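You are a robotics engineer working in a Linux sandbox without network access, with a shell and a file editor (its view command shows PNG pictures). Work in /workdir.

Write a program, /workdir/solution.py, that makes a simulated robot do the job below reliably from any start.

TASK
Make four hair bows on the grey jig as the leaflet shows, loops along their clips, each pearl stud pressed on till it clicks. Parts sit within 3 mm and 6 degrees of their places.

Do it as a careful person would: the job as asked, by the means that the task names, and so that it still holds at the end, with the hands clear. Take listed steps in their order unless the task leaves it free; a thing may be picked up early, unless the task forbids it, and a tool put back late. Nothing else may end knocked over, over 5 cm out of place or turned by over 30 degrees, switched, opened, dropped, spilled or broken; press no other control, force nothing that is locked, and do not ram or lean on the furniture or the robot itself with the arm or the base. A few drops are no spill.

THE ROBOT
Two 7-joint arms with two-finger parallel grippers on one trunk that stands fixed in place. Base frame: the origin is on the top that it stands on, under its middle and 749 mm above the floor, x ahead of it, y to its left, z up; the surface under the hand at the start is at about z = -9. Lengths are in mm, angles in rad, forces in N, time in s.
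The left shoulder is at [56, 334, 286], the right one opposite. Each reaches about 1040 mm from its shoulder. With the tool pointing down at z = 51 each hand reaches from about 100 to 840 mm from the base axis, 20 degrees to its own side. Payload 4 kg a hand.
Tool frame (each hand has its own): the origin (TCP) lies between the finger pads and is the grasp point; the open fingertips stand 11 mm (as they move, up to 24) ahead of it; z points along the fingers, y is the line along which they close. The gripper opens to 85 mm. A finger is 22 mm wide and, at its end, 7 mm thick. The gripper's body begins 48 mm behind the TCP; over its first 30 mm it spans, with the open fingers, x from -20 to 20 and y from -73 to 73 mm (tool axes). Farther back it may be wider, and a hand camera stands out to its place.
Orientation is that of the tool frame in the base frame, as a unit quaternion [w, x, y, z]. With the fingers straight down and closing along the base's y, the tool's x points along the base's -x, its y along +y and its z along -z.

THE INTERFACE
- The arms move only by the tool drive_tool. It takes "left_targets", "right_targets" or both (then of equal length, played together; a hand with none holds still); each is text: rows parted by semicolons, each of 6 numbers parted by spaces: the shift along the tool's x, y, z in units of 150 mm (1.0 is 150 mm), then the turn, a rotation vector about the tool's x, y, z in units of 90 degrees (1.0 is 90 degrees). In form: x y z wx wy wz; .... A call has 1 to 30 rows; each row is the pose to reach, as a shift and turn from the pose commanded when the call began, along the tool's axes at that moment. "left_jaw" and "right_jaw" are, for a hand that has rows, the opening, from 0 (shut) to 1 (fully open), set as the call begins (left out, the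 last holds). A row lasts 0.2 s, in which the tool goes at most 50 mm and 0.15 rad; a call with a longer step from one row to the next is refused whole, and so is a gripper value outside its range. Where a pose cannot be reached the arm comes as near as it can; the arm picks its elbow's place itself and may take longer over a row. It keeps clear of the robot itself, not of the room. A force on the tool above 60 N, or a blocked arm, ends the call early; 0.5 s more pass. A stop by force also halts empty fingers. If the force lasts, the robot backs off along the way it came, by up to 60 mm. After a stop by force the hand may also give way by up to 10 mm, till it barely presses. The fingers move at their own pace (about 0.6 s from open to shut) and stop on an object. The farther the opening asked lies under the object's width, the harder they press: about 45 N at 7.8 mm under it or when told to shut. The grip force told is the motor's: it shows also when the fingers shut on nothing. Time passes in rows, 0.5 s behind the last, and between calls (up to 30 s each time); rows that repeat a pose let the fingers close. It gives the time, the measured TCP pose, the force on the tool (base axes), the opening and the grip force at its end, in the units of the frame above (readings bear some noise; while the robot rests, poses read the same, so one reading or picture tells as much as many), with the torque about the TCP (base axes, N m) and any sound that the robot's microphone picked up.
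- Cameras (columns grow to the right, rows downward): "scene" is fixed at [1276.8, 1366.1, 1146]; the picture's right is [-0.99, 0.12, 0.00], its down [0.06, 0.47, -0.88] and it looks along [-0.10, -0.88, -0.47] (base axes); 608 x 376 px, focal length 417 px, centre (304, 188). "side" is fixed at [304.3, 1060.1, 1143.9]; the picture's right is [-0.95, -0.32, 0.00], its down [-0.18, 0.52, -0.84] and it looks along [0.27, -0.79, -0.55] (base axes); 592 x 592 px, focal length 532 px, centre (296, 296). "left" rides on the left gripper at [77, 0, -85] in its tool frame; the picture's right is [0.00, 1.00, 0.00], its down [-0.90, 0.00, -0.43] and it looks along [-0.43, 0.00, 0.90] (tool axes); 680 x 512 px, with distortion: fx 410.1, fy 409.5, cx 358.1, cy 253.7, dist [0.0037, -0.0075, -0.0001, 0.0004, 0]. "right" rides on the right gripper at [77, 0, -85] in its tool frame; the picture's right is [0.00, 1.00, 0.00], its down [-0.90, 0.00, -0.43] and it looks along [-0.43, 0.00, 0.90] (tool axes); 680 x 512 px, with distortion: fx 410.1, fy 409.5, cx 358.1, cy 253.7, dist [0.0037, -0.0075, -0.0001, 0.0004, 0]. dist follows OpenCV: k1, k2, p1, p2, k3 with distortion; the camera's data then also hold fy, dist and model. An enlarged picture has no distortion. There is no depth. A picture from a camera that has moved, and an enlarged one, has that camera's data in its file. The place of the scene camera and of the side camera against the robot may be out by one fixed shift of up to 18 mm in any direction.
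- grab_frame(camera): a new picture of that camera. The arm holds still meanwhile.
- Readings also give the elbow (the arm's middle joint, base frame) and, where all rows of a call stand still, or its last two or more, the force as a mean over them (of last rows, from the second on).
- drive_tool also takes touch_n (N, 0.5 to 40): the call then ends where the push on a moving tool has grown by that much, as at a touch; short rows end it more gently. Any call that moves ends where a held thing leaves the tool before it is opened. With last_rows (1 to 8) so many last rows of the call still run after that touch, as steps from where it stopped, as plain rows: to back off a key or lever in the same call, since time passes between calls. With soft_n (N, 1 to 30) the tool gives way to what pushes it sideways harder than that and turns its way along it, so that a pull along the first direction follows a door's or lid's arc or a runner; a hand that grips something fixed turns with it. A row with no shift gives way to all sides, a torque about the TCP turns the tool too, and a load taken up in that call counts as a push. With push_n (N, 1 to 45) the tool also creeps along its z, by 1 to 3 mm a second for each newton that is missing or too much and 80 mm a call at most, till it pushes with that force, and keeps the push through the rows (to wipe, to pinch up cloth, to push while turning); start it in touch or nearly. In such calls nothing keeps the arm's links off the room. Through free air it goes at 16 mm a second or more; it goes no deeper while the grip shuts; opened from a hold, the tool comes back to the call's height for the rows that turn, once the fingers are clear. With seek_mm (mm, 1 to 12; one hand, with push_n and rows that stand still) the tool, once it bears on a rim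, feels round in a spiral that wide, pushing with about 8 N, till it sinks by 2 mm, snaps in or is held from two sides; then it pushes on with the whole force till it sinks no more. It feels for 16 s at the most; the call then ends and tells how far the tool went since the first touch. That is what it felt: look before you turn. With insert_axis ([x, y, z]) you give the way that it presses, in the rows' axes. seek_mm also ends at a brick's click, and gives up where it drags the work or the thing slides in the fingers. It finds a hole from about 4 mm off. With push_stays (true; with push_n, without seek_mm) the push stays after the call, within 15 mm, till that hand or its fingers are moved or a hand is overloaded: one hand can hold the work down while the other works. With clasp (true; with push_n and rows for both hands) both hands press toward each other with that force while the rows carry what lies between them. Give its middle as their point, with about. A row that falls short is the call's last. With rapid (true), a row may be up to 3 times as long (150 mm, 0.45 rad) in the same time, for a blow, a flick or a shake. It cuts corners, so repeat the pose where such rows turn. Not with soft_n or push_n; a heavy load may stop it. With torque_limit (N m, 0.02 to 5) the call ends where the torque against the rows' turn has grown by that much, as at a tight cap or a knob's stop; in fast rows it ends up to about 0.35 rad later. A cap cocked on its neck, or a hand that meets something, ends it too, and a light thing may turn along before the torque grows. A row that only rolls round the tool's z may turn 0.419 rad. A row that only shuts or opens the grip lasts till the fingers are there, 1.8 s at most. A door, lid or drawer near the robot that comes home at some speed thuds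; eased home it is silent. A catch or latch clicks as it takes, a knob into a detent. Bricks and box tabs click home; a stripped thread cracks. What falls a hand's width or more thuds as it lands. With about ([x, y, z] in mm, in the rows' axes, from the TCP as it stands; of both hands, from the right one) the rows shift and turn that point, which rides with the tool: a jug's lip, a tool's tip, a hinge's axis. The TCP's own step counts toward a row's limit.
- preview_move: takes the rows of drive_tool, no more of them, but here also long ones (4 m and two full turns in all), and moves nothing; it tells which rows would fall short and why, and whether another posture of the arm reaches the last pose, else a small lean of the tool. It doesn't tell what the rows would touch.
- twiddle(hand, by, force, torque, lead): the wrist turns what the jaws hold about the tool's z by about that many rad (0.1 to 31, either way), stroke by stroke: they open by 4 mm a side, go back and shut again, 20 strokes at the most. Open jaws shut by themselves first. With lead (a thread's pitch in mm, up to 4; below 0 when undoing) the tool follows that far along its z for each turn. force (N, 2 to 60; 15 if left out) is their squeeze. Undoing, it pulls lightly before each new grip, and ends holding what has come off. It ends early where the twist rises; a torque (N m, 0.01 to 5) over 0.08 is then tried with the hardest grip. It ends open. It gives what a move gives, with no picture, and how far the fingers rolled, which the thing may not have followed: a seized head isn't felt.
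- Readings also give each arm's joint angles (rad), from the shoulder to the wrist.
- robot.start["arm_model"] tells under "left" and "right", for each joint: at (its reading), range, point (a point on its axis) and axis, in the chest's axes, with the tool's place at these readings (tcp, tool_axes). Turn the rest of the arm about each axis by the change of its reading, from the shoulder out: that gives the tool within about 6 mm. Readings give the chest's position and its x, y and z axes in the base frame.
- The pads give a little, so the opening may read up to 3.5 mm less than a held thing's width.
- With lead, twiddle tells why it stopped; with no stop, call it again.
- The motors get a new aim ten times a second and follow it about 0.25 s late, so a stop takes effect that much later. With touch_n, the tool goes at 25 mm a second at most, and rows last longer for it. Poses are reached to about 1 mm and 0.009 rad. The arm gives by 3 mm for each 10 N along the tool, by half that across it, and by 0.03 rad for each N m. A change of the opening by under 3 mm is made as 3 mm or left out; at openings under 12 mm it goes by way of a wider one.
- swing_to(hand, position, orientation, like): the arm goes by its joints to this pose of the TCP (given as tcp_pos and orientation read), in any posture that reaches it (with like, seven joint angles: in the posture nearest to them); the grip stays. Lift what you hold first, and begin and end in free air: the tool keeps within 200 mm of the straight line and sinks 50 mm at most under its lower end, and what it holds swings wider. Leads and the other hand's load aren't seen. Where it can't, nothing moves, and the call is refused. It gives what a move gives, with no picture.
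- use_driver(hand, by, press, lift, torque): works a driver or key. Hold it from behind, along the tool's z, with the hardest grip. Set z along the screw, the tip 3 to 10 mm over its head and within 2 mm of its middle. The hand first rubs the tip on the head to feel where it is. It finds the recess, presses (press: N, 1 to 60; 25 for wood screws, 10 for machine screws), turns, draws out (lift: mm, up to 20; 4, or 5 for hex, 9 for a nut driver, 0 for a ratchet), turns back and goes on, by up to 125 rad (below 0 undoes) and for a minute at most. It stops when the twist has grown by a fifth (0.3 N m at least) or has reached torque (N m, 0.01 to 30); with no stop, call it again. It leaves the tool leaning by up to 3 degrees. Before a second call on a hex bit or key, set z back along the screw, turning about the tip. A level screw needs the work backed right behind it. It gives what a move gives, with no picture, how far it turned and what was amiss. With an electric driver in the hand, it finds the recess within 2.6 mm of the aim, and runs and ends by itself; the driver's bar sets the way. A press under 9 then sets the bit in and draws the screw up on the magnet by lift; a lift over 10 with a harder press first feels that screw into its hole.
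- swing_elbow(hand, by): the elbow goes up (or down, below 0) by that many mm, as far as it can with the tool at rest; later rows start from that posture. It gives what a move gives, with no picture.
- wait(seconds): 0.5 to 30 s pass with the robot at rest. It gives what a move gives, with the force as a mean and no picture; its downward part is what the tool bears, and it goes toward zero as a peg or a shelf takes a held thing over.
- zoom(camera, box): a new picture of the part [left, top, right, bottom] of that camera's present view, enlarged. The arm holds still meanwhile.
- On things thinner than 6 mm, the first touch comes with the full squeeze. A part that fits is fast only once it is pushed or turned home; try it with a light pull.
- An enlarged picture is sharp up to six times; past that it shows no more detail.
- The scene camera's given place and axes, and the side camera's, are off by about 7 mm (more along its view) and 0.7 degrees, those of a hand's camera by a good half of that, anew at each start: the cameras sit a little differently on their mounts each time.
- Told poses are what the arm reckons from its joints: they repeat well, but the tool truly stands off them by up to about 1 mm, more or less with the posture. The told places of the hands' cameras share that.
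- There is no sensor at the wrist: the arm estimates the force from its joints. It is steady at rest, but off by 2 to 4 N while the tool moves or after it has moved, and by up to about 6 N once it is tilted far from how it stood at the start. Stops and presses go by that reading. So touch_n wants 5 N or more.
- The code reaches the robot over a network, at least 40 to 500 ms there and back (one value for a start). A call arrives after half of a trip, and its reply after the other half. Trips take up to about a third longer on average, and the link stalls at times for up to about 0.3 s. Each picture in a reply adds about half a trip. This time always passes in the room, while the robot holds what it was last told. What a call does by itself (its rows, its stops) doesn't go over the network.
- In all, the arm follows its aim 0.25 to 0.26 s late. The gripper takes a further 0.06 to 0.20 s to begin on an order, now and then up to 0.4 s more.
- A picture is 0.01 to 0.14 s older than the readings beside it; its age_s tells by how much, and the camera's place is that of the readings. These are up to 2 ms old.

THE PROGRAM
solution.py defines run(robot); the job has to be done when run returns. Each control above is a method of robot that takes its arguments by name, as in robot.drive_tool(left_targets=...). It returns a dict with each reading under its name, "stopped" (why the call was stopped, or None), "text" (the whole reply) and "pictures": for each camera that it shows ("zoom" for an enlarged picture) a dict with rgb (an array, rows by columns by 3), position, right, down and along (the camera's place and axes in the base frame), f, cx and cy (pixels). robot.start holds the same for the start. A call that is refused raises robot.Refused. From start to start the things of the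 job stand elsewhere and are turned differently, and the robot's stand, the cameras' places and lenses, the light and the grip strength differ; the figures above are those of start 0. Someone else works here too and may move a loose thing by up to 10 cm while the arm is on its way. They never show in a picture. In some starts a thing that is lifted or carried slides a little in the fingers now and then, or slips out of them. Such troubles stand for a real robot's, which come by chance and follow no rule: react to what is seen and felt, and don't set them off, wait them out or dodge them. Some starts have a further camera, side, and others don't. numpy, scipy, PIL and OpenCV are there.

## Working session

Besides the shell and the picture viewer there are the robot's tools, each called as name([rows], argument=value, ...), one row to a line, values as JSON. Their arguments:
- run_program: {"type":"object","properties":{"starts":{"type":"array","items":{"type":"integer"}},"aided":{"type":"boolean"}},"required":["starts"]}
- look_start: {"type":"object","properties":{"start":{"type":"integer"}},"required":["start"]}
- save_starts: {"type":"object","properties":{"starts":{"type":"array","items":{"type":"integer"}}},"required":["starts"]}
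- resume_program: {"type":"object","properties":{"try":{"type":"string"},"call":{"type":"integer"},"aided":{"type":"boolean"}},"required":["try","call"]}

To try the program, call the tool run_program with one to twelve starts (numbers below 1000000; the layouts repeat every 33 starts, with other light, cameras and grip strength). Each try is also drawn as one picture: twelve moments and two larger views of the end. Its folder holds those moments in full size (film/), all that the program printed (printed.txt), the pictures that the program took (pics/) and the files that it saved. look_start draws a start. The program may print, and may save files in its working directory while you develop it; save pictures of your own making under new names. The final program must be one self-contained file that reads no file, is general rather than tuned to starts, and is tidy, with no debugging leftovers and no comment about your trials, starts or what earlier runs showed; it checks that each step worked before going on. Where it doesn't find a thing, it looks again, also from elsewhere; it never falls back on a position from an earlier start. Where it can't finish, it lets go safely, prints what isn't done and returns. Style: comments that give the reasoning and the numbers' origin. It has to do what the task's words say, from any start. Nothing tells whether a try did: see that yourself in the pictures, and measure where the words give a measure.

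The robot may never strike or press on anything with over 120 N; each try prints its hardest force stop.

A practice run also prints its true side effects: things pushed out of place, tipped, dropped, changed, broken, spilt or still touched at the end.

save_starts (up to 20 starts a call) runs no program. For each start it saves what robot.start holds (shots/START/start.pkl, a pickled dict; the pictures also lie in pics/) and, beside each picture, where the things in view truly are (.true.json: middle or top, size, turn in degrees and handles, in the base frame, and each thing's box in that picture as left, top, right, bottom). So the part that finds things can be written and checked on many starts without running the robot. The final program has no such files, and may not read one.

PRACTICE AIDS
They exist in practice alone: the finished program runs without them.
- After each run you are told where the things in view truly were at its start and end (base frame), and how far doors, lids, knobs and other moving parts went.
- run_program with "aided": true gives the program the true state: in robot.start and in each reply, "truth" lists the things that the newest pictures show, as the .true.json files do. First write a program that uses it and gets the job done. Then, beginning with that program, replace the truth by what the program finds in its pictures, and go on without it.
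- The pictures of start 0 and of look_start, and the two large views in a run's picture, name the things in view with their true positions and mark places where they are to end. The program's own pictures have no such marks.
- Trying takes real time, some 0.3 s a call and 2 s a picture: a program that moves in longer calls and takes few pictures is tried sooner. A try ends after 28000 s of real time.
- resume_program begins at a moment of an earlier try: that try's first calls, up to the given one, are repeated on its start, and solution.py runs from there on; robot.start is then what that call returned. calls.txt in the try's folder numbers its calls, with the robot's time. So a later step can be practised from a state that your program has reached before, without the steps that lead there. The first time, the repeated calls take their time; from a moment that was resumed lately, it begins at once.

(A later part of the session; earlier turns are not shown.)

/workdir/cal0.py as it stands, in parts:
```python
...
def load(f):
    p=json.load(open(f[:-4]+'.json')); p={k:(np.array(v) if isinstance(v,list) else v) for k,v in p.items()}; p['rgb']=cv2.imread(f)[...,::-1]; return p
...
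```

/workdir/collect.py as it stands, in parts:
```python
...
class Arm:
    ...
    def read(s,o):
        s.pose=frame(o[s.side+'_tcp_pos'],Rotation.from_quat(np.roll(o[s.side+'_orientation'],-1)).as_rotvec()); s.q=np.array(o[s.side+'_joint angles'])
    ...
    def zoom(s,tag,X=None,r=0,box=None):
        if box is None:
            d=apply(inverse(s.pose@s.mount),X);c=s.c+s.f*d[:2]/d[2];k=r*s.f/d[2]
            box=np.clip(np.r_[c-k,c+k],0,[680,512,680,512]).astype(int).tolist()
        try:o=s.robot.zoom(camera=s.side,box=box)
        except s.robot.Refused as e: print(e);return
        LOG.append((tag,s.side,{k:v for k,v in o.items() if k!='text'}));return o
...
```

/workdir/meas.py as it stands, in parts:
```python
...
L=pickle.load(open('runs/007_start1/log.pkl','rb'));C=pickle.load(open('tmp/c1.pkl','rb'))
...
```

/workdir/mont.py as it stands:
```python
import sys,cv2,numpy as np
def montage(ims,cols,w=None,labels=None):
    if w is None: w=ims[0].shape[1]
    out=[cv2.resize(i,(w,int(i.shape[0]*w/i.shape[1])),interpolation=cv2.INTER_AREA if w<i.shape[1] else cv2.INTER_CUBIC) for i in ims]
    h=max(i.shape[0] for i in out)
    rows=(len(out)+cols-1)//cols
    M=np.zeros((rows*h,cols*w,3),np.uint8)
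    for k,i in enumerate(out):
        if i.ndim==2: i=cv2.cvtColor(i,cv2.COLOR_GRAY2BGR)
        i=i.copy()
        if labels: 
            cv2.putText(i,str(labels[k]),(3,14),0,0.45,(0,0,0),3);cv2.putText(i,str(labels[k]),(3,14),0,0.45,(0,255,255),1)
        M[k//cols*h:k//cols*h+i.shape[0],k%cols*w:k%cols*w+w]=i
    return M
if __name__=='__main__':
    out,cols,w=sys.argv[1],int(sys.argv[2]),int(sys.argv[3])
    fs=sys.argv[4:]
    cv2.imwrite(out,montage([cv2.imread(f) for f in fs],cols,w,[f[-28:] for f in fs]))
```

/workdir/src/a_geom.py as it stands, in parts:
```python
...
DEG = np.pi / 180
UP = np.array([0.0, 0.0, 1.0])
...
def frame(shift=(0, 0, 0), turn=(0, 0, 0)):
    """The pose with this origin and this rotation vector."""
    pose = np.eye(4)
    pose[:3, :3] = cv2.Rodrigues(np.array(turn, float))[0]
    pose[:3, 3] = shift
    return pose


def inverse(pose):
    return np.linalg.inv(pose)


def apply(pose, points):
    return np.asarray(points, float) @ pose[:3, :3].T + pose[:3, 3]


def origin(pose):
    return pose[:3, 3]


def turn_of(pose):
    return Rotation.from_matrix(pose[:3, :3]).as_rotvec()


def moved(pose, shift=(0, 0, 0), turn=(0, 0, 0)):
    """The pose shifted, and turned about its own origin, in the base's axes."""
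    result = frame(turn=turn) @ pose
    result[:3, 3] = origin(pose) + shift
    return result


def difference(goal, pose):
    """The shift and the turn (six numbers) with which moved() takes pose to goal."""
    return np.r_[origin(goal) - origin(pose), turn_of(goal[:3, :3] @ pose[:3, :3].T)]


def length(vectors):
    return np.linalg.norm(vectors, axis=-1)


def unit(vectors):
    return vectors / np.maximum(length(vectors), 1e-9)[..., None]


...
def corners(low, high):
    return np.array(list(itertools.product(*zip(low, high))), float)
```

View /workdir/tmp/m2.png

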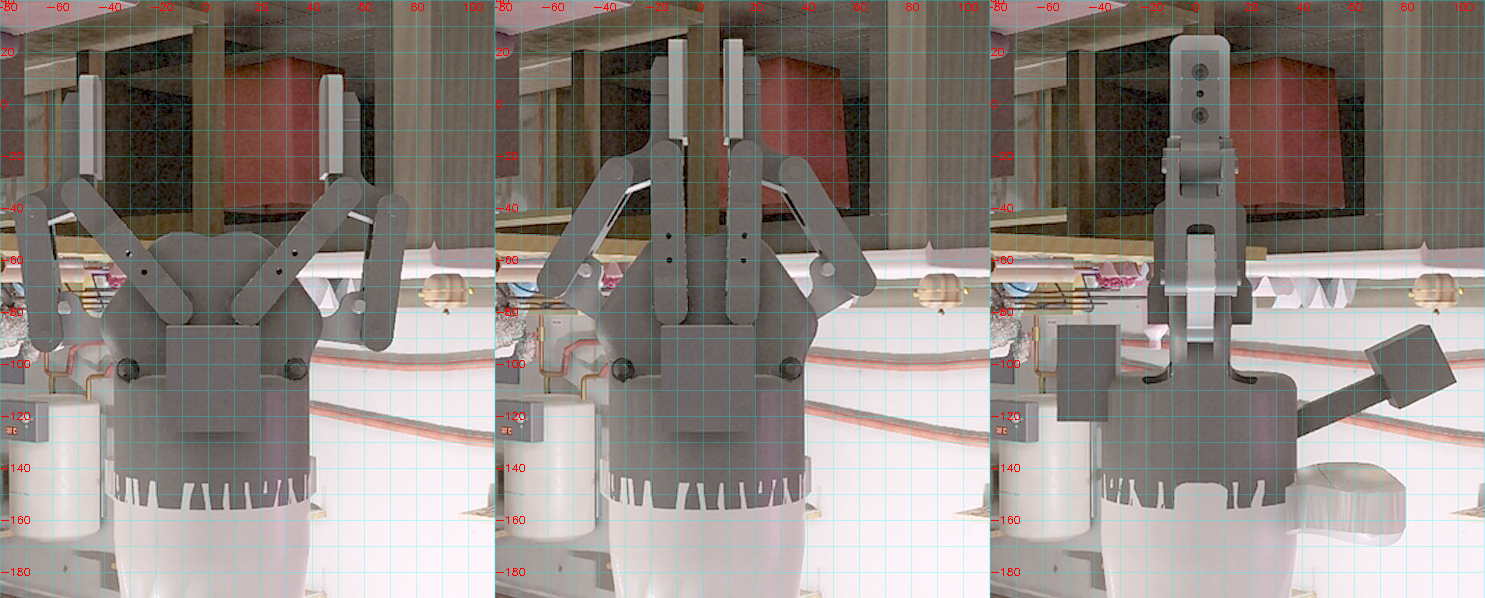

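```bash
cd /workdir && python3 - <<'E'
from meas import *
ims=[L[i][2]['pictures']['zoom']['rgb'][...,::-1][:,70:610] for i in (9,10,11,12,20,22,15,17,41)]
cv2.imwrite('tmp/m2.png',montage(ims,3,labels=(9,10,11,12,20,22,15,17,41)))
E
```

```text
(no output)
```

View /workdir/tmp/m2.png

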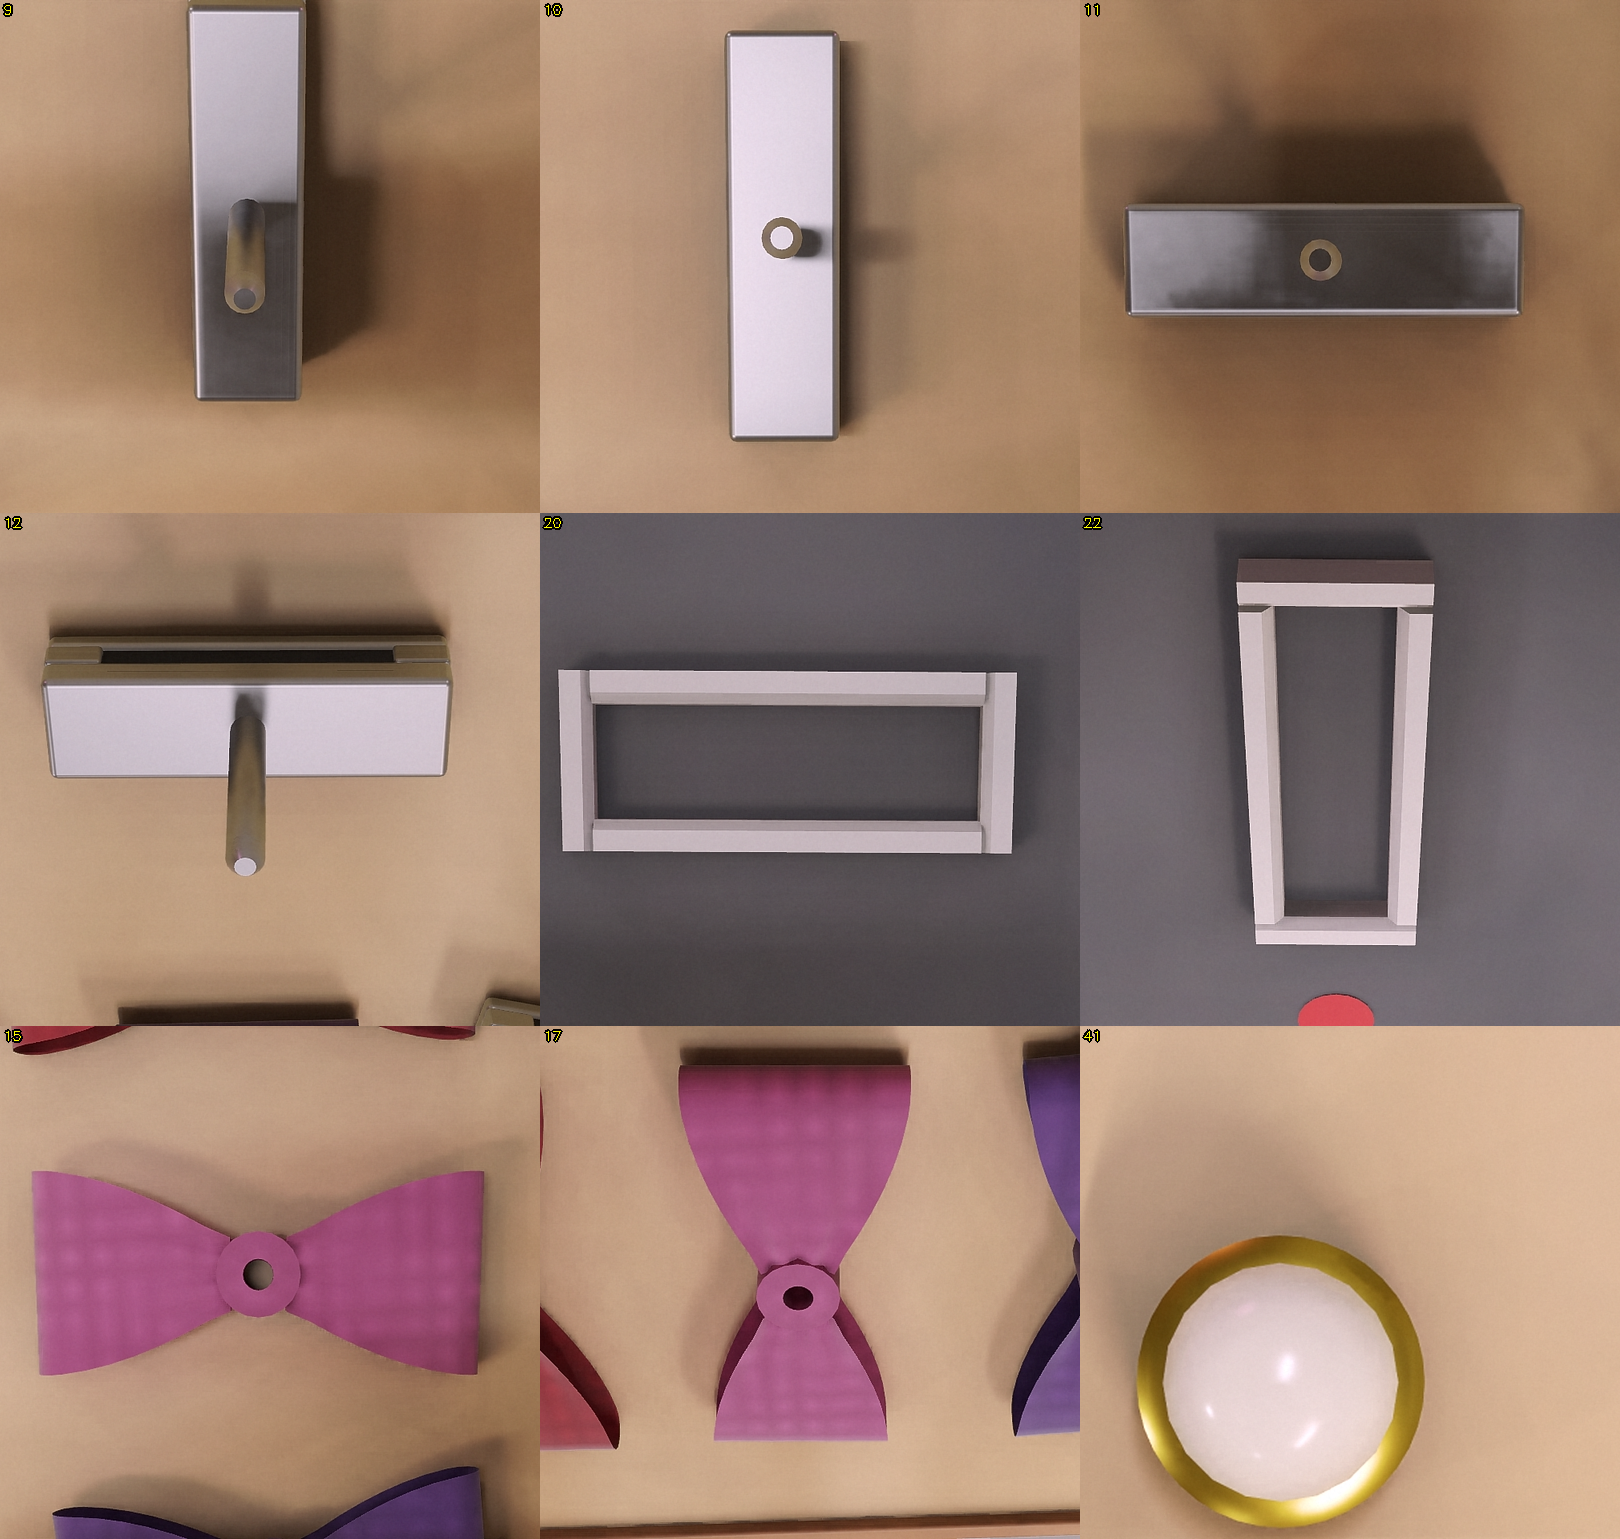

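```bash
cd /workdir && cat > src/b_shape.py <<'E'
# ----------------------------------------------------------------------------
# Solid models
# ----------------------------------------------------------------------------

def ring(radius, z, count=40, x=0.0, y=0.0):
    angles = np.arange(count) * 2 * np.pi / count
    return np.c_[x + radius * np.cos(angles), y + radius * np.sin(angles), np.full(count, z)]


def lathe(*profile, count=40):
    """The corners of a round solid, from (radius, height) pairs."""
    return np.concatenate([ring(radius, z, count) for radius, z in profile])


def faces_of(solid):
    """The planes (n, d) round a convex solid: n . x + d is below zero inside."""
    return np.unique(ConvexHull(solid).equations.round(5), axis=0)


def hidden(points, eye, solids, skin=0.0):
    """Which points have one of the convex solids, less its skin, between them and the eye."""
    result = np.zeros(len(points), bool)
    for faces in solids:
        start = points @ faces[:, :3].T + faces[:, 3] + skin
        rate = faces[:, :3] @ eye + faces[:, 3] + skin - start
        crossing = -start / np.where(rate == 0, 1e-9, rate)
        enters = np.where(rate < 0, crossing, 0).max(axis=1, initial=0)
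        leaves = np.where(rate >= 0, crossing, 1).min(axis=1, initial=1)
        result |= enters < leaves
    return result


class Shape:
    """Convex solids and outlines drawn on them, with points spaced along all their edges."""

    def __init__(self, solids, outlines=(), spacing=1.0):
        self.corners = np.concatenate(solids)
        self.solids = [faces_of(solid) for solid in solids]
        lines = []
        for piece, solid in enumerate(solids):
            hull = ConvexHull(solid)
            for face, k in itertools.product(range(len(hull.simplices)), range(3)):
                other = hull.neighbors[face, k]
                normals = hull.equations[[face, other], :3]
                if face < other and normals[0] @ normals[1] < 0.9999:
                    ends = solid[np.delete(hull.simplices[face], k)]
                    # Facets that meet at under 25 degrees stand for a round surface.
                    lines.append((*ends, normals, normals[0] @ normals[1] < 0.9, piece))
        for piece, (outline, normal) in enumerate(outlines, len(solids)):
            for a, b in zip(outline, np.roll(outline, 1, axis=0)):
                lines.append((a, b, np.array([normal, normal]), True, piece))
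        samples = []
        for a, b, *rest in lines:
            count = max(1, round(length(b - a) / spacing))
            step = (b - a) / count
            samples += [(a + (k + 0.5) * step, step, *rest) for k in range(count)]
        self.points, self.steps, self.normals, self.sharp, self.piece = map(np.array, zip(*samples))

    def seen_from(self, eye):
        """The numbers of the points that show as an edge from eye (in the shape's axes)."""
        facing = np.einsum("nij,nj->ni", self.normals, eye - self.points) > 0
        shown = np.flatnonzero((facing[:, 0] != facing[:, 1]) | (self.sharp & facing[:, 0]))
        return shown[~hidden(self.points[shown], eye, self.solids, skin=0.1)]

    def solids_at(self, pose):
        back = inverse(pose)
        return [faces @ back for faces in self.solids]


E
cat > src/d_view.py <<'E'
# ----------------------------------------------------------------------------
# Seeing
# ----------------------------------------------------------------------------

def camera_pose(picture):
    axes = np.c_[picture["right"], picture["down"], picture["along"]]
    return frame(picture["position"], turn_of(axes))


def gradient_products(image):
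    """xx, xy and yy of the gradient (grey levels a pixel), as a mean over the colours."""
    gx = cv2.Scharr(image, cv2.CV_32F, 1, 0, scale=1 / 32)
    gy = cv2.Scharr(image, cv2.CV_32F, 0, 1, scale=1 / 32)
    return np.dstack([(a * b).mean(axis=2) for a, b in ((gx, gx), (gx, gy), (gy, gy))])


def steepness(products, nx, ny):
    """The gradient along (nx, ny). One that points over 30 degrees off counts as none."""
    xx, xy, yy = np.moveaxis(products, -1, 0)
    along = xx * nx * nx + 2 * xy * nx * ny + yy * ny * ny
    return np.sqrt(np.maximum(along - 3 * (xx + yy - along), 0))


def sample(image, pixels):
    return cv2.remap(image, pixels.astype(np.float32), None, cv2.INTER_LINEAR,
                     borderMode=cv2.BORDER_REPLICATE)


@dataclass
class Edges:
    """Edge points of a model, and where a picture shows them."""
    index: np.ndarray    # their numbers in the shape
    points: np.ndarray   # their places
    across: np.ndarray   # directions square to the edge and to the line of sight
    offset: np.ndarray   # how far along these the picture's edge lies
    clarity: np.ndarray  # from 0 (no edge) to 1
    span: np.ndarray     # the length of edge that a point stands for, as seen


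class View:
    """An enlarged picture of a hand camera."""

    def __init__(self, picture, correction, cover):
        self.rgb = np.asarray(picture["rgb"])
        self.told = camera_pose(picture)
        self.correction = correction  # the arm's own array, so a later calibration counts too
        self.cover = cover            # solids known to be in the way: the fingers and their load
        self.focal = picture["f"]
        self.centre = np.array([picture["cx"], picture["cy"]]) - 0.5  # told from a pixel's corner

    @property
    def pose(self):
        return self.told @ self.correction

    @property
    def eye(self):
        return origin(self.pose)

    @cached_property
    def products(self):
        return gradient_products(cv2.GaussianBlur(self.rgb.astype(np.float32), (0, 0), 1.0))

    @cached_property
    def grain(self):
        """The gradient that noise makes; most of any picture is plain surface."""
        return 0.1 + np.sqrt(np.percentile(self.products[::4, ::4, ::2].sum(axis=2), 35))

    def project(self, points):
        local = apply(inverse(self.pose), points)
        return self.centre + self.focal * local[..., :2] / np.maximum(local[..., 2:], 1)

    def at_height(self, pixels, z):
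        slopes = (np.asarray(pixels, float) - self.centre) / self.focal
        rays = np.insert(slopes, 2, 1, axis=-1) @ self.pose[:3, :3].T
        return self.eye + rays * ((z - self.eye[2]) / np.minimum(rays[..., 2], -0.2))[..., None]

    def frames(self, points):
        pixels = self.project(points)
        return ((pixels > 3) & (pixels < np.array(self.rgb.shape[1::-1]) - 4)).all(axis=-1)

    def shows(self, points, cover=()):
        return self.frames(points) & ~hidden(points, self.eye, [*self.cover, *cover])

    def pixel_size(self, point):
        return (point - self.eye) @ self.pose[:3, 2] / self.focal

    def colour(self, points):
        return np.median(sample(self.rgb, self.project(points)[None])[0], axis=0)

    def visible(self, shape, pose, cover=()):
        index = shape.seen_from(apply(inverse(pose), self.eye))
        return index[self.shows(apply(pose, shape.points[index]), cover)]

    def match(self, shape, pose, index, width):
        """Looks to both sides of each edge point for a clear edge within about width."""
        points = apply(pose, shape.points[index])
        across = np.cross(shape.steps[index] @ pose[:3, :3].T, unit(points - self.eye))
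        span, across = length(across), unit(across)
        step = 0.7 * self.pixel_size(origin(pose))
        count = int(2.5 * width / step) + 3
        offsets = np.arange(-count, count + 1) * step
        pixels = self.project(points[:, None] + offsets[:, None] * across[:, None])
        normal = unit(pixels[:, -1] - pixels[:, 0])
        profile = steepness(sample(self.products, pixels), normal[:, :1], normal[:, 1:])
        before, here, after = profile[:, :-2], profile[:, 1:-1], profile[:, 2:]
        peaks = np.where((here > before) & (here >= after), np.maximum(here - 2 * self.grain, 0), 0)
        best = np.argmax(np.sqrt(peaks) * np.exp(-0.5 * (offsets[1:-1] / width) ** 2), axis=1)
        before, here, after, peak = (a[np.arange(len(best)), best] for a in (before, here, after, peaks))
        between = 0.5 * (after - before) / np.maximum(2 * here - before - after, 1e-6)
        offset = offsets[1:-1][best] + step * np.clip(between, -0.5, 0.5)
        return Edges(index, points, across, offset, np.tanh(peak / (4 * self.grain)), span)


E
cat > dims.py <<'E'
import pickle,sys,time
for f in('a_geom','b_shape','d_view'): exec(open(f'src/{f}.py').read())
from mont import montage
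np.set_printoptions(precision=3,suppress=True,linewidth=160)
def draw(v,shape,pose,width=None,im=None,cover=()):
    im=v.rgb[...,::-1].copy() if im is None else im;i=v.visible(shape,pose,cover)
    if len(i)==0: return im
    e=v.match(shape,pose,i,width or max(.25,v.pixel_size(origin(pose))))
    for p,o,c in zip(v.project(e.points),e.offset,e.clarity):
        cv2.circle(im,tuple(np.round(p*8).astype(int).tolist()),8,(0,255,0) if c>.4 and abs(o)<(width or max(.25,v.pixel_size(origin(pose)))) else (0,0,255),-1,cv2.LINE_AA,3)
    return im
def fit0(shape,pose,views,spread,widths,cal=None):
    p0=pose
    for w in widths:
        A=[];b=[]
        for v in views:
            ww=max(w,v.pixel_size(origin(pose)))
            e=v.match(shape,pose,v.visible(shape,pose),ww)
            k=np.sqrt(e.clarity*np.minimum(e.span,1)/(1+(e.offset/(.6*ww))**2)**2)/.3
            J=np.c_[e.across,np.cross(e.points-origin(pose),e.across)]
            if cal is not None: R=v.pose[:3,:3];J=np.c_[J,-e.across@R,-np.cross(e.points-v.eye,e.across)@R]
            A.append(J*k[:,None]);b.append(e.offset*k)
        s=np.array(spread,float);d=difference(p0,pose)
        if cal is not None: s=np.r_[s,4,4,4,.01,.01,.01];d=np.r_[d,difference(np.eye(4),cal)]
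        x=np.linalg.lstsq(np.vstack(A+[np.diag(1/s)]),np.concatenate(b+[d/s]),rcond=None)[0]
        pose=moved(pose,x[:3],x[3:6])
        if cal is not None: cal[:]=cal@frame(x[6:9],x[9:])
    return pose
def score(shape,pose,views,w):
    t=0;n=0
    for v in views:
        ww=max(w,.6*v.pixel_size(origin(pose)))
        e=v.match(shape,pose,v.visible(shape,pose),ww*2);t+=(e.span*e.clarity*np.exp(-.5*(e.offset/ww)**2)).sum();n+=e.span.sum()
    return t/n
def tune(make,P,sets,steps,spread,keys=None):
    for st in steps:
        sh=make(**P)
        for s in sets: s[0]=fit0(sh,s[0],s[1],spread,[max(.25,2*st)]*3)
        f=lambda Q:(lambda sh:np.mean([score(sh,p,v,max(.1,st*1.3)) for p,v in sets]))(make(**Q))
        best=f(P)
        for k in keys or P:
            for sg in (1,-1):
                ok=False
                for r in range(4):
                    Q=dict(P);Q[k]=round(Q[k]+sg*st,3);c=f(Q)
                    if c>best+1e-4: best=c;P=Q;ok=True
                    else: break
                if ok: break
        print(st,round(best,3),P,flush=True)
    return P
def jig(nx=58,ny=38,ox=30,oy=12,ix=25.5,iy=7.5,ch=1.5,cz=1.5,h=5,dz=.3,dr=6,dx=109,dy=38,px=120,py=80):
    S=[corners((-px,-py,-16),(px,py,0))];O=[]
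    for a,b in [(1,1),(1,-1),(-1,-1),(-1,1)]:
        for s in(1,-1):
            S.append(np.array([(a*nx+x,b*ny+s*y,z) for x in(-ix,ix) for y,z in((iy,0),(iy,h-cz),(iy+ch,h),(oy,h),(oy,0))]))
            S.append(np.array([(a*nx+s*x,b*ny+y,z) for y in(-oy,oy) for x,z in((ix,0),(ix,h-cz),(ix+ch,h),(ox,h),(ox,0))]))
        O.append((ring(dr,dz,24,a*dx,b*dy),UP))
    return Shape(S,O,2.5)
E
python3 - <<'E'
from dims import *
L=pickle.load(open('runs/007_start1/log.pkl','rb'));C0=pickle.load(open('tmp/c1.pkl','rb'))
C={h:frame(c[0][:3],c[0][3:]) for h,c in C0.items()}
V=lambda tag,h:[View(o['pictures']['zoom'],C[h],[]) for t,s,o in L if t==tag and s==h]
J=frame((441,-43,10.5),UP*136*DEG);sp=[9,9,9,.003,.003,.1];t=time.time();sh=jig();print(time.time()-t,len(sh.points))
sets=[]
for h in C:
    v=V('cal',h);p=fit0(sh,J,v,sp,[2,2,1.5,1,1,.7,.5,.5,.4,.4],C[h]);print(h,difference(C[h],np.eye(4)),difference(p,J),time.time()-t);sets.append([p,v])
    for x in v: print('   ',difference(fit0(sh,p,[x],[9,9,9,.001,.001,.1],[.7,.4,.4]),p),score(sh,p,[x],.2))
nest=V('nest','right')
S=[[fit0(sh,sets[0][0],[x],[9,9,.01,.001,.001,.1],[1,1,.5]),[x]] for x in nest]
P=tune(jig,dict(ox=30,oy=12,ix=25.5,iy=7.5,ch=1.5,cz=1.5),S,[.3,.1,.05],[9,9,.01,.001,.001,.1])
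cv2.imwrite('tmp/m2.png',montage([draw(x,sh,sets[0][0]) for x in sets[0][1]],3,600))
E
```

```text
0.012752771377563477 2184
right [0.923 1.393 1.201 0.003 0.006 0.003] [-0.155  0.868 -0.771  0.003 -0.003 -0.001] 0.5413401126861572
    [ 0.048  0.059 -0.244  0.     0.    -0.   ] 0.567731278093921
    [-0.063 -0.119 -0.27  -0.    -0.001  0.   ] 0.49586694154547667
    [-0.032 -0.009 -0.138  0.     0.    -0.   ] 0.4494256615698293
    [ 0.046 -0.182  0.285 -0.002  0.    -0.001] 0.4652375301219696
    [-0.15  -0.079 -0.13   0.     0.001  0.001] 0.4478400494962612
    [ 0.055  0.199 -0.193 -0.     0.    -0.   ] 0.5132812742807996
left [ 2.176 -2.668 -5.29   0.006  0.008 -0.   ] [-0.065  0.353 -0.047  0.002  0.001  0.002] 1.2394671440124512
    [-0.045  0.045 -0.167  0.001 -0.001 -0.   ] 0.5815967993709803
    [ 0.041 -0.076  0.093 -0.001 -0.    -0.   ] 0.4720946395969248
    [ 0.058  0.078 -0.242  0.    -0.    -0.   ] 0.5250956357022032
    [-0.078 -0.099 -0.202  0.001  0.001 -0.   ] 0.4934296640162659
    [-0.044 -0.06  -0.063 -0.     0.     0.   ] 0.49609166518644
    [ 0.016  0.062 -0.017 -0.     0.     0.   ] 0.5804628333717394
0.3 0.923 {'ox': 29.7, 'oy': 11.7, 'ix': 25.5, 'iy': 7.5, 'ch': 1.5, 'cz': 1.8}
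0.1 0.788 {'ox': 29.7, 'oy': 11.6, 'ix': 25.5, 'iy': 7.4, 'ch': 1.4, 'cz': 1.6}
0.05 0.801 {'ox': 29.7, 'oy': 11.6, 'ix': 25.55, 'iy': 7.45, 'ch': 1.35, 'cz': 1.65}
```

View /workdir/tmp/m2.png

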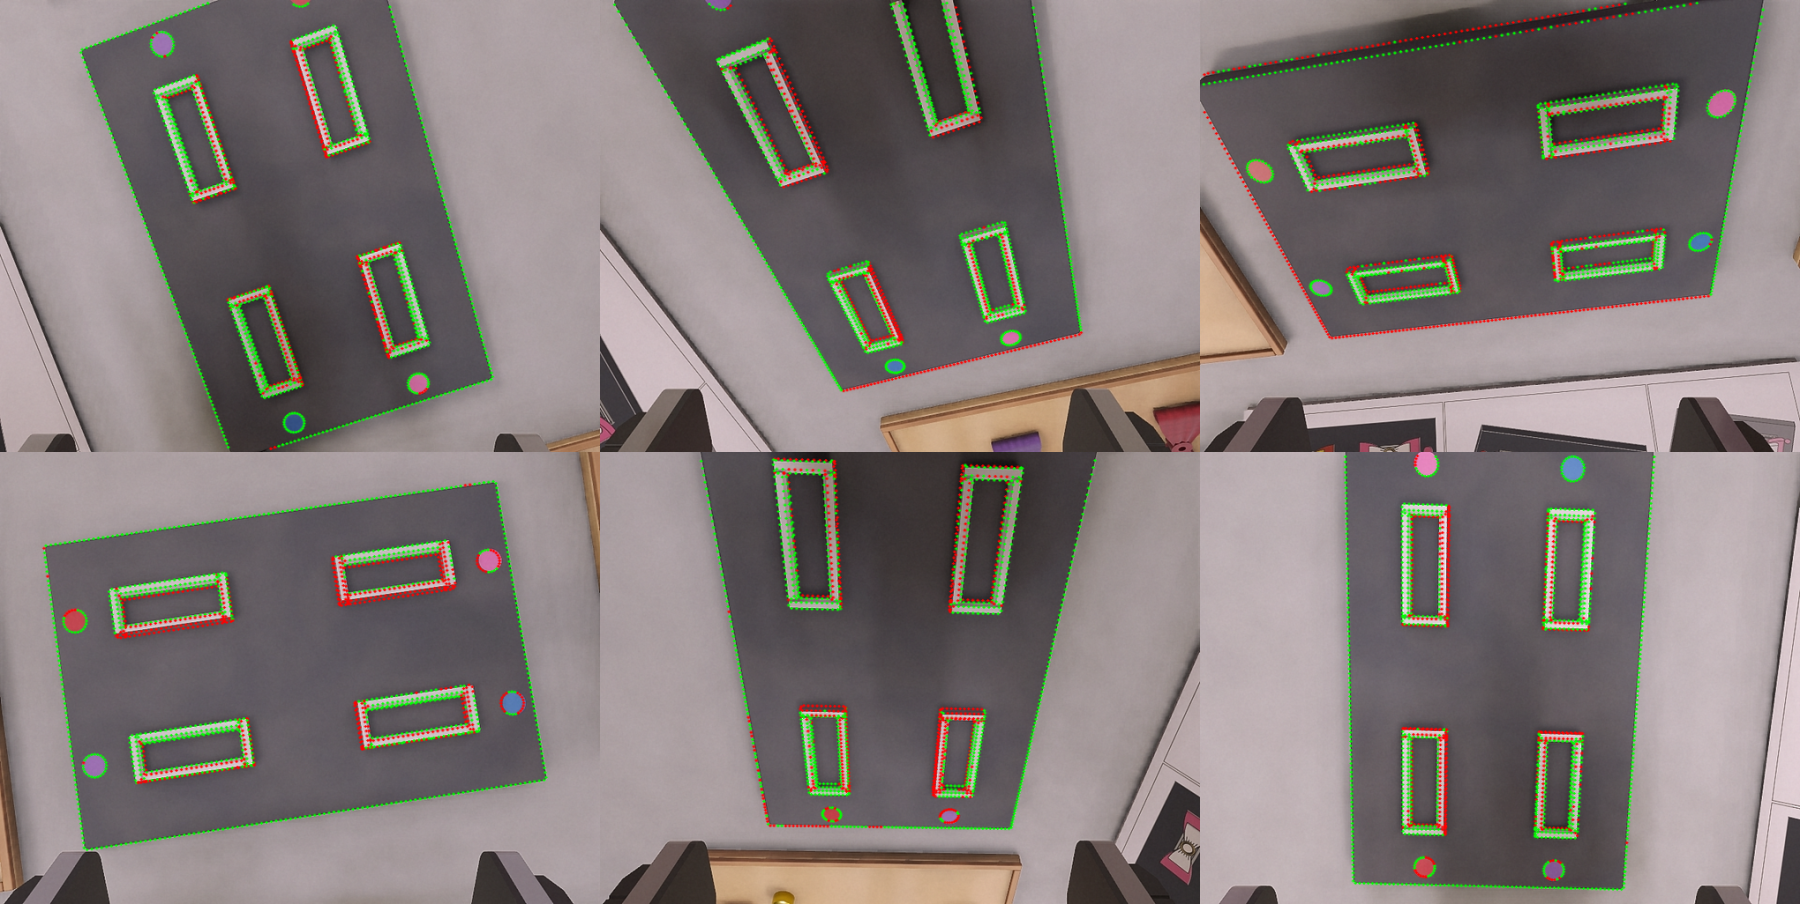

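```bash
cd /workdir && cat >> dims.py <<'E'
def fitc(shape,pose,views,widths,cal,sl=(.01,1e-6,1e-6,1e-6)):
    p0=pose;c=np.zeros(10);cal[:]=np.eye(4)
    for w in widths:
        A=[];b=[]
        for v in views:
            ww=max(w,v.pixel_size(origin(pose)))
            e=v.match(shape,pose,v.visible(shape,pose),ww)
            k=np.sqrt(e.clarity*np.minimum(e.span,1)/(1+(e.offset/(.6*ww))**2)**2)/.5
            l=apply(inverse(v.pose),e.points);m=e.across@v.pose[:3,:3]
            J=np.c_[e.across,np.cross(e.points-origin(pose),e.across),-m,-np.cross(l,m),-m[:,2]*l[:,2],-m[:,0]*l[:,0],-m[:,0]*l[:,2],-m[:,1]*l[:,2]]
            A.append(J*k[:,None]);b.append(e.offset*k)
        s=np.r_[9,9,9,.003,.003,.1,4,4,4,.01,.01,.01,sl];d=np.r_[difference(p0,pose),-c]
        x=np.linalg.lstsq(np.vstack(A+[np.diag(1/s)]),np.concatenate(b+[d/s]),rcond=None)[0]
        pose=moved(pose,x[:3],x[3:6]);c+=x[6:]
        K=np.eye(4);K[2,2]+=c[6];K[0,0]+=c[7];K[0,2]=c[8];K[1,2]=c[9];cal[:]=frame(c[:3],c[3:6])@K
    return pose,c
def jig(nx=58,ny=38,ox=29.65,oy=11.6,ix=25.55,iy=7.5,ch=1.4,cz=1.5,h=5,dz=.3,dr=6,dx=109,dy=38,px=120,py=80,pz=0):
    S=[corners((-px,-py,-16-pz),(px,py,pz))];O=[]
    for a,b in [(1,1),(1,-1),(-1,-1),(-1,1)]:
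        for s in(1,-1):
            S.append(np.array([(a*nx+x,b*ny+s*y,z) for x in(-ix,ix) for y,z in((iy,0),(iy,h-cz),(iy+ch,h),(oy,h),(oy,0))]))
            S.append(np.array([(a*nx+s*x,b*ny+y,z) for y in(-oy,oy) for x,z in((ix,0),(ix,h-cz),(ix+ch,h),(ox,h),(ox,0))]))
        O.append((ring(dr,dz,24,a*dx,b*dy),UP))
    return Shape(S,O,2.5)
import glob,cal0
def calsets():
    out=[]
    L=pickle.load(open('runs/007_start1/log.pkl','rb'))
    for h in('right','left'): out.append((frame((441,-43,10.5),UP*136*DEG),[o['pictures']['zoom'] for t,s,o in L if t=='cal' and s==h]))
    for d,J,y in (('0',[446,-50,8],137),('3',[469,-62,9],135),('5',[472,10,9],-140)):
        z=[cal0.load(f) for f in sorted(glob.glob(f'runs/005_start{d}/pics/*zoom.png'))]
        out.append((frame(J,UP*y*DEG),z[:7]))
        if d=='5':out.append((frame(J,UP*y*DEG),z[7:14]))
    return out
E
python3 - <<'E'
from dims import *
W=[8,8,6,6,4,4,3,3,2,2,1.5,1,1,.7,.5,.5,.4,.4,.3,.3]
P=dict(nx=58,ny=38,h=5,dz=.3,dr=6,dx=109,dy=38,px=120,py=80,pz=-.3)
for rep in range(2):
  sh=jig(**P);sets=[]
  for J,ps in calsets():
    c=np.eye(4);v=[View(p,c,[]) for p in ps]
    for sl in ((1e-6,)*4,(.01,.01,.01,.01),(.01,1e-6,1e-6,1e-6))[0 if rep else 2:]:
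        p,x=fitc(sh,J,v,W,c,sl)
        if rep:print(x*[1,1,1,*[1e3]*7],origin(p).round(1),round(score(sh,p,v,.15),3),np.std([difference(fit0(sh,p,[x],[9,9,9,.001,.001,.1],[.7,.4,.4]),p)[:3] for x in v],axis=0))
    sets.append([p,v])
  if not rep:P=tune(jig,P,sets[:3],[.2,.1],[9,9,9,.003,.003,.1])
E
```

```text
0.2 0.649 {'nx': 58.2, 'ny': 38, 'h': 5, 'dz': 0.7, 'dr': 6, 'dx': 109.2, 'dy': 38, 'px': 119.8, 'py': 79.8, 'pz': -0.5}
0.1 0.652 {'nx': 58.1, 'ny': 38.1, 'h': 4.9, 'dz': 0.5, 'dr': 6, 'dx': 109.2, 'dy': 38.1, 'px': 119.8, 'py': 79.8, 'pz': -0.6}
[ 1.373  1.405  1.467  2.969  5.673 -3.166  0.     0.     0.    -0.   ] [440.9 -42.1   9.9] 0.634 [0.134 0.177 0.244]
[ 1.309  1.393  0.168  2.194  3.413 -3.668  5.208  0.679  2.697 -0.865] [440.9 -42.1   9.8] 0.64 [0.133 0.188 0.251]
[ 1.323  1.487  0.34   3.272  5.722 -2.671  4.442  0.     0.    -0.   ] [440.9 -42.1   9.9] 0.637 [0.134 0.184 0.229]
[ 2.124 -2.415 -4.539  6.937  8.327 -1.038  0.    -0.    -0.     0.   ] [440.9 -42.7  10.6] 0.719 [0.059 0.1   0.17 ]
[ 2.141 -2.408 -4.923  8.209  8.486 -1.144  1.724 -0.209 -0.229  1.263] [440.9 -42.7  10.5] 0.721 [0.058 0.101 0.162]
[ 2.114 -2.355 -5.226  7.171  8.392 -1.358  2.666 -0.    -0.     0.   ] [440.9 -42.7  10.5] 0.721 [0.055 0.108 0.156]
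[-1.037 -2.792 -1.758 -0.114 -1.197 11.79  -0.    -0.     0.     0.   ] [446.2 -50.1   8. ] 0.642 [0.113 0.113 0.137]
[-1.038 -2.898 -0.74   0.357 -3.078 10.013 -4.456 -0.545  2.242  0.957] [446.2 -50.1   8. ] 0.647 [0.102 0.135 0.136]
[-1.018 -2.856 -0.801 -0.332 -1.047 10.213 -3.801 -0.     0.     0.   ] [446.2 -50.1   8. ] 0.644 [0.098 0.138 0.135]
[-3.677  2.705 -3.236 -3.447  8.747 -9.88   0.    -0.     0.     0.   ] [468.6 -62.    8.8] 0.646 [0.06  0.075 0.068]
[-3.664  2.646 -2.85  -1.902  7.618 -9.959 -1.427 -0.406  1.168  1.851] [468.6 -62.    8.8] 0.647 [0.073 0.068 0.07 ]
[-3.657  2.7   -3.128 -3.459  8.68  -9.818 -0.36  -0.     0.     0.   ] [468.6 -62.    8.8] 0.646 [0.064 0.071 0.067]
[-3.144 -2.168 -1.568  2.718  6.822 -0.495 -0.    -0.     0.     0.   ] [472.2   9.9   8.4] 0.679 [0.052 0.069 0.119]
[-3.19  -2.197 -0.842  3.883  5.804 -0.206 -2.652  0.012  1.238  1.384] [472.2   9.9   8.5] 0.683 [0.05  0.058 0.057]
[-3.16  -2.164 -0.95   2.652  6.906 -0.556 -2.495 -0.     0.     0.   ] [472.2   9.9   8.5] 0.682 [0.05  0.058 0.059]
[-0.598 -1.354  5.856  1.485 -2.819  0.645  0.    -0.     0.     0.   ] [473.1   9.2   7.6] 0.622 [0.162 0.094 0.162]
[-0.581 -1.405  6.281  3.538 -6.337  3.06  -1.247  0.366  3.262  2.271] [473.1   9.1   7.6] 0.627 [0.15  0.097 0.139]
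[-0.589 -1.348  5.875  1.503 -2.877  0.753 -0.088 -0.     0.     0.   ] [473.1   9.2   7.6] 0.622 [0.162 0.093 0.16 ]
```

```bash
cd /workdir && cat >> dims.py <<'E'
def clip(bx=24.8,by=6.8,bz=12.8,pr=2.2,tr=1.2,cz=39.5,H=41,sx=18,s0=4,s1=9):
    O=[(np.array([(-sx,s*by,s0),(sx,s*by,s0),(sx,s*by,s1),(-sx,s*by,s1)]),np.array([0,s,0])) for s in(1,-1)]
    return Shape([corners((-bx,-by,.2),(bx,by,bz)),lathe((pr,bz-1),(pr,cz),(tr,H),count=24)],O)
def stud(r=8,z1=9.5,r2=6.5,z2=11,pr=6.5,top=15.5):
    a=np.radians(np.arange(0,81,10))
    return Shape([lathe((r,0),(r,z1),(r2,z2)),lathe(*zip(pr*np.cos(a),top-pr+pr*np.sin(a)))])
def loopf(Lx):
  def loop(hr=7.6,hz=10,r=2.75,e=Lx,w0=5.5,w1=12,w2=16.5,w3=18,t0=9,t1=10.5,t2=11,t3=10,t4=8,b0=1,b2=0,b3=1):
    st=[(5,w0,b0,t0),(.45*Lx,w1,b2,t1),(.72*Lx,w2,b2,t2),(e-3,w3,b3,t3),(e-.8,w3,11-t4,t4),(e,w3,5,6)]
    wing=np.array([(x,s*w,z) for x,w,a,b in st for s in(1,-1) for z in(a,b)])
    return Shape([lathe((hr,0),(hr,hz)),wing,wing*[-1,1,1]],[(ring(r,hz,24),UP)])
  return loop
def load007():
    L=pickle.load(open('runs/007_start1/log.pkl','rb'));C={h:np.eye(4) for h in('right','left')}
    V=lambda tag:[View(o['pictures']['zoom'],C[s],[]) for t,s,o in L if t==tag]
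    sh=jig(px=119.6,py=79.7,pz=-.5,dz=.5);v=V('cal')
    for h,vv in(('right',v[:6]),('left',v[6:])): fitc(sh,frame((441,-43,10.5),UP*136*DEG),vv,[8,8,6,6,4,4,3,3,2,2,1.5,1,1,.7,.5,.5,.4,.4,.3,.3],C[h])
    return L,V
E
python3 - <<'E'
from dims import *
import inspect
L,V=load007();ims=[]
for name,mk,P0 in (('bow clip',clip,{}),('pearl stud',stud,{}),('large ribbon loop',loopf(41),{}),('small ribbon loop',loopf(28),dict(w0=4.5,w1=8,w2=11.3,w3=12.3,t0=8.5,t1=9.5,t2=10,t3=9,t4=7.5))):
    t=[o['thing'] for n,s,o in L if n==name][0];v=V(name)
    sp=[3,3,1,.003,.003,.1]
    p=frame((*t['centre'][:2],2.3),UP*t['yaw']*DEG);P={k:x.default for k,x in inspect.signature(mk).parameters.items()};P.update(P0)
    p=fit0(mk(**P),p,v,[3,3,.01,.001,.001,.1],[2,2,1.5,1,1,.7,.5,.4])
    S=[[p,[x]] for x in v];sp=[.3,.3,.001,.001,.001,.1]
    P=tune(mk,P,[[p,v]],[.4,.2],sp)
    P=tune(mk,P,S,[.1,.05],sp);print(name,t['centre'],origin(p),np.array([difference(s[0],p)[:2] for s in S]).T)
    ims+=[draw(S[i][1][0],mk(**P),S[i][0]) for i in(0,3,4)]
cv2.imwrite('tmp/m2.png',montage(ims,3,540))
E
```

```text
0.4 0.734 {'bx': 24.4, 'by': 7.2, 'bz': 12.8, 'pr': 2.2, 'tr': 1.6, 'cz': 39.5, 'H': 41, 'sx': 18, 's0': 4.4, 's1': 7.8}
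0.2 0.672 {'bx': 24.4, 'by': 7.0, 'bz': 12.8, 'pr': 2.2, 'tr': 1.2, 'cz': 39.3, 'H': 40.8, 'sx': 18, 's0': 4.0, 's1': 7.4}
0.1 0.71 {'bx': 24.4, 'by': 7.0, 'bz': 12.7, 'pr': 2.2, 'tr': 1.2, 'cz': 39.5, 'H': 40.9, 'sx': 18, 's0': 3.9, 's1': 7.4}
0.05 0.687 {'bx': 24.4, 'by': 7.0, 'bz': 12.7, 'pr': 2.25, 'tr': 1.15, 'cz': 39.5, 'H': 40.85, 'sx': 18, 's0': 3.85, 's1': 7.35}
bow clip [705.0, -270.0, 23.0] [ 705.298 -268.3      2.298] [[ 0.045  0.109 -0.015 -0.206 -0.047]
 [ 0.198 -0.235  0.186  0.227  0.08 ]]
0.4 0.941 {'r': 8, 'z1': 9.5, 'r2': 6.5, 'z2': 10.6, 'pr': 6.9, 'top': 15.5}
0.2 0.894 {'r': 8, 'z1': 9.3, 'r2': 6.5, 'z2': 10.6, 'pr': 6.9, 'top': 15.5}
0.1 0.879 {'r': 8, 'z1': 9.5, 'r2': 6.5, 'z2': 10.6, 'pr': 6.9, 'top': 15.5}
0.05 0.893 {'r': 8.05, 'z1': 9.55, 'r2': 6.5, 'z2': 10.6, 'pr': 6.9, 'top': 15.55}
pearl stud [350.0, 157.0, 10.0] [349.731 157.637   2.298] [[ 0.125  0.026 -0.031 -0.018 -0.122]
 [-0.042  0.003  0.004 -0.099  0.177]]
0.4 0.694 {'hr': 7.6, 'hz': 10.8, 'r': 2.75, 'e': 40.6, 'w0': 7.1, 'w1': 12.8, 'w2': 16.9, 'w3': 18, 't0': 9, 't1': 9.7, 't2': 10.6, 't3': 10.4, 't4': 8, 'b0': 1.8, 'b2': -0.8, 'b3': -0.6}
0.2 0.564 {'hr': 7.6, 'hz': 10.6, 'r': 2.75, 'e': 40.6, 'w0': 6.5, 'w1': 13.0, 'w2': 16.9, 'w3': 18, 't0': 9.4, 't1': 9.7, 't2': 9.8, 't3': 10.2, 't4': 8, 'b0': 1.8, 'b2': -1.0, 'b3': -1.0}
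0.1 0.534 {'hr': 7.5, 'hz': 10.5, 'r': 2.75, 'e': 40.5, 'w0': 6.3, 'w1': 13.0, 'w2': 16.8, 'w3': 18, 't0': 9.8, 't1': 10.0, 't2': 9.7, 't3': 10.1, 't4': 7.9, 'b0': 1.4, 'b2': -0.7, 'b3': -1.2}
0.05 0.632 {'hr': 7.5, 'hz': 10.5, 'r': 2.7, 'e': 40.5, 'w0': 6.3, 'w1': 12.95, 'w2': 16.8, 'w3': 17.95, 't0': 9.9, 't1': 10.05, 't2': 9.7, 't3': 10.0, 't4': 7.9, 'b0': 1.2, 'b2': -0.5, 'b3': -1.15}
large ribbon loop [680.0, -162.0, 8.0] [ 680.215 -161.289    2.296] [[ 0.149  0.282  0.115 -0.406 -0.121]
 [ 0.335  0.107  0.121  0.219 -0.186]]
0.4 0.785 {'hr': 7.6, 'hz': 10.4, 'r': 2.75, 'e': 28, 'w0': 4.5, 'w1': 9.6, 'w2': 11.7, 'w3': 12.3, 't0': 8.9, 't1': 10.3, 't2': 10, 't3': 9, 't4': 7.5, 'b0': -0.6, 'b2': 0.4, 'b3': 0.6}
0.2 0.724 {'hr': 7.4, 'hz': 10.4, 'r': 2.75, 'e': 27.8, 'w0': 5.1, 'w1': 9.6, 'w2': 11.7, 'w3': 12.5, 't0': 8.9, 't1': 10.1, 't2': 10.2, 't3': 9.2, 't4': 7.5, 'b0': -0.6, 'b2': 0.4, 'b3': 0.8}
0.1 0.652 {'hr': 7.5, 'hz': 10.4, 'r': 2.75, 'e': 27.5, 'w0': 5.4, 'w1': 9.4, 'w2': 11.7, 'w3': 12.4, 't0': 9.1, 't1': 10.0, 't2': 10.2, 't3': 9.2, 't4': 7.5, 'b0': -0.5, 'b2': 0.3, 'b3': 0.6}
0.05 0.669 {'hr': 7.5, 'hz': 10.4, 'r': 2.75, 'e': 27.55, 'w0': 5.4, 'w1': 9.4, 'w2': 11.7, 'w3': 12.4, 't0': 9.15, 't1': 10.0, 't2': 10.15, 't3': 9.2, 't4': 7.55, 'b0': -0.55, 'b2': 0.3, 'b3': 0.6}
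small ribbon loop [349.0, 207.0, 7.0] [349.484 207.847   2.3  ] [[ 0.215 -0.067 -0.144  0.107  0.02 ]
 [-0.081  0.044  0.124  0.016 -0.047]]
```

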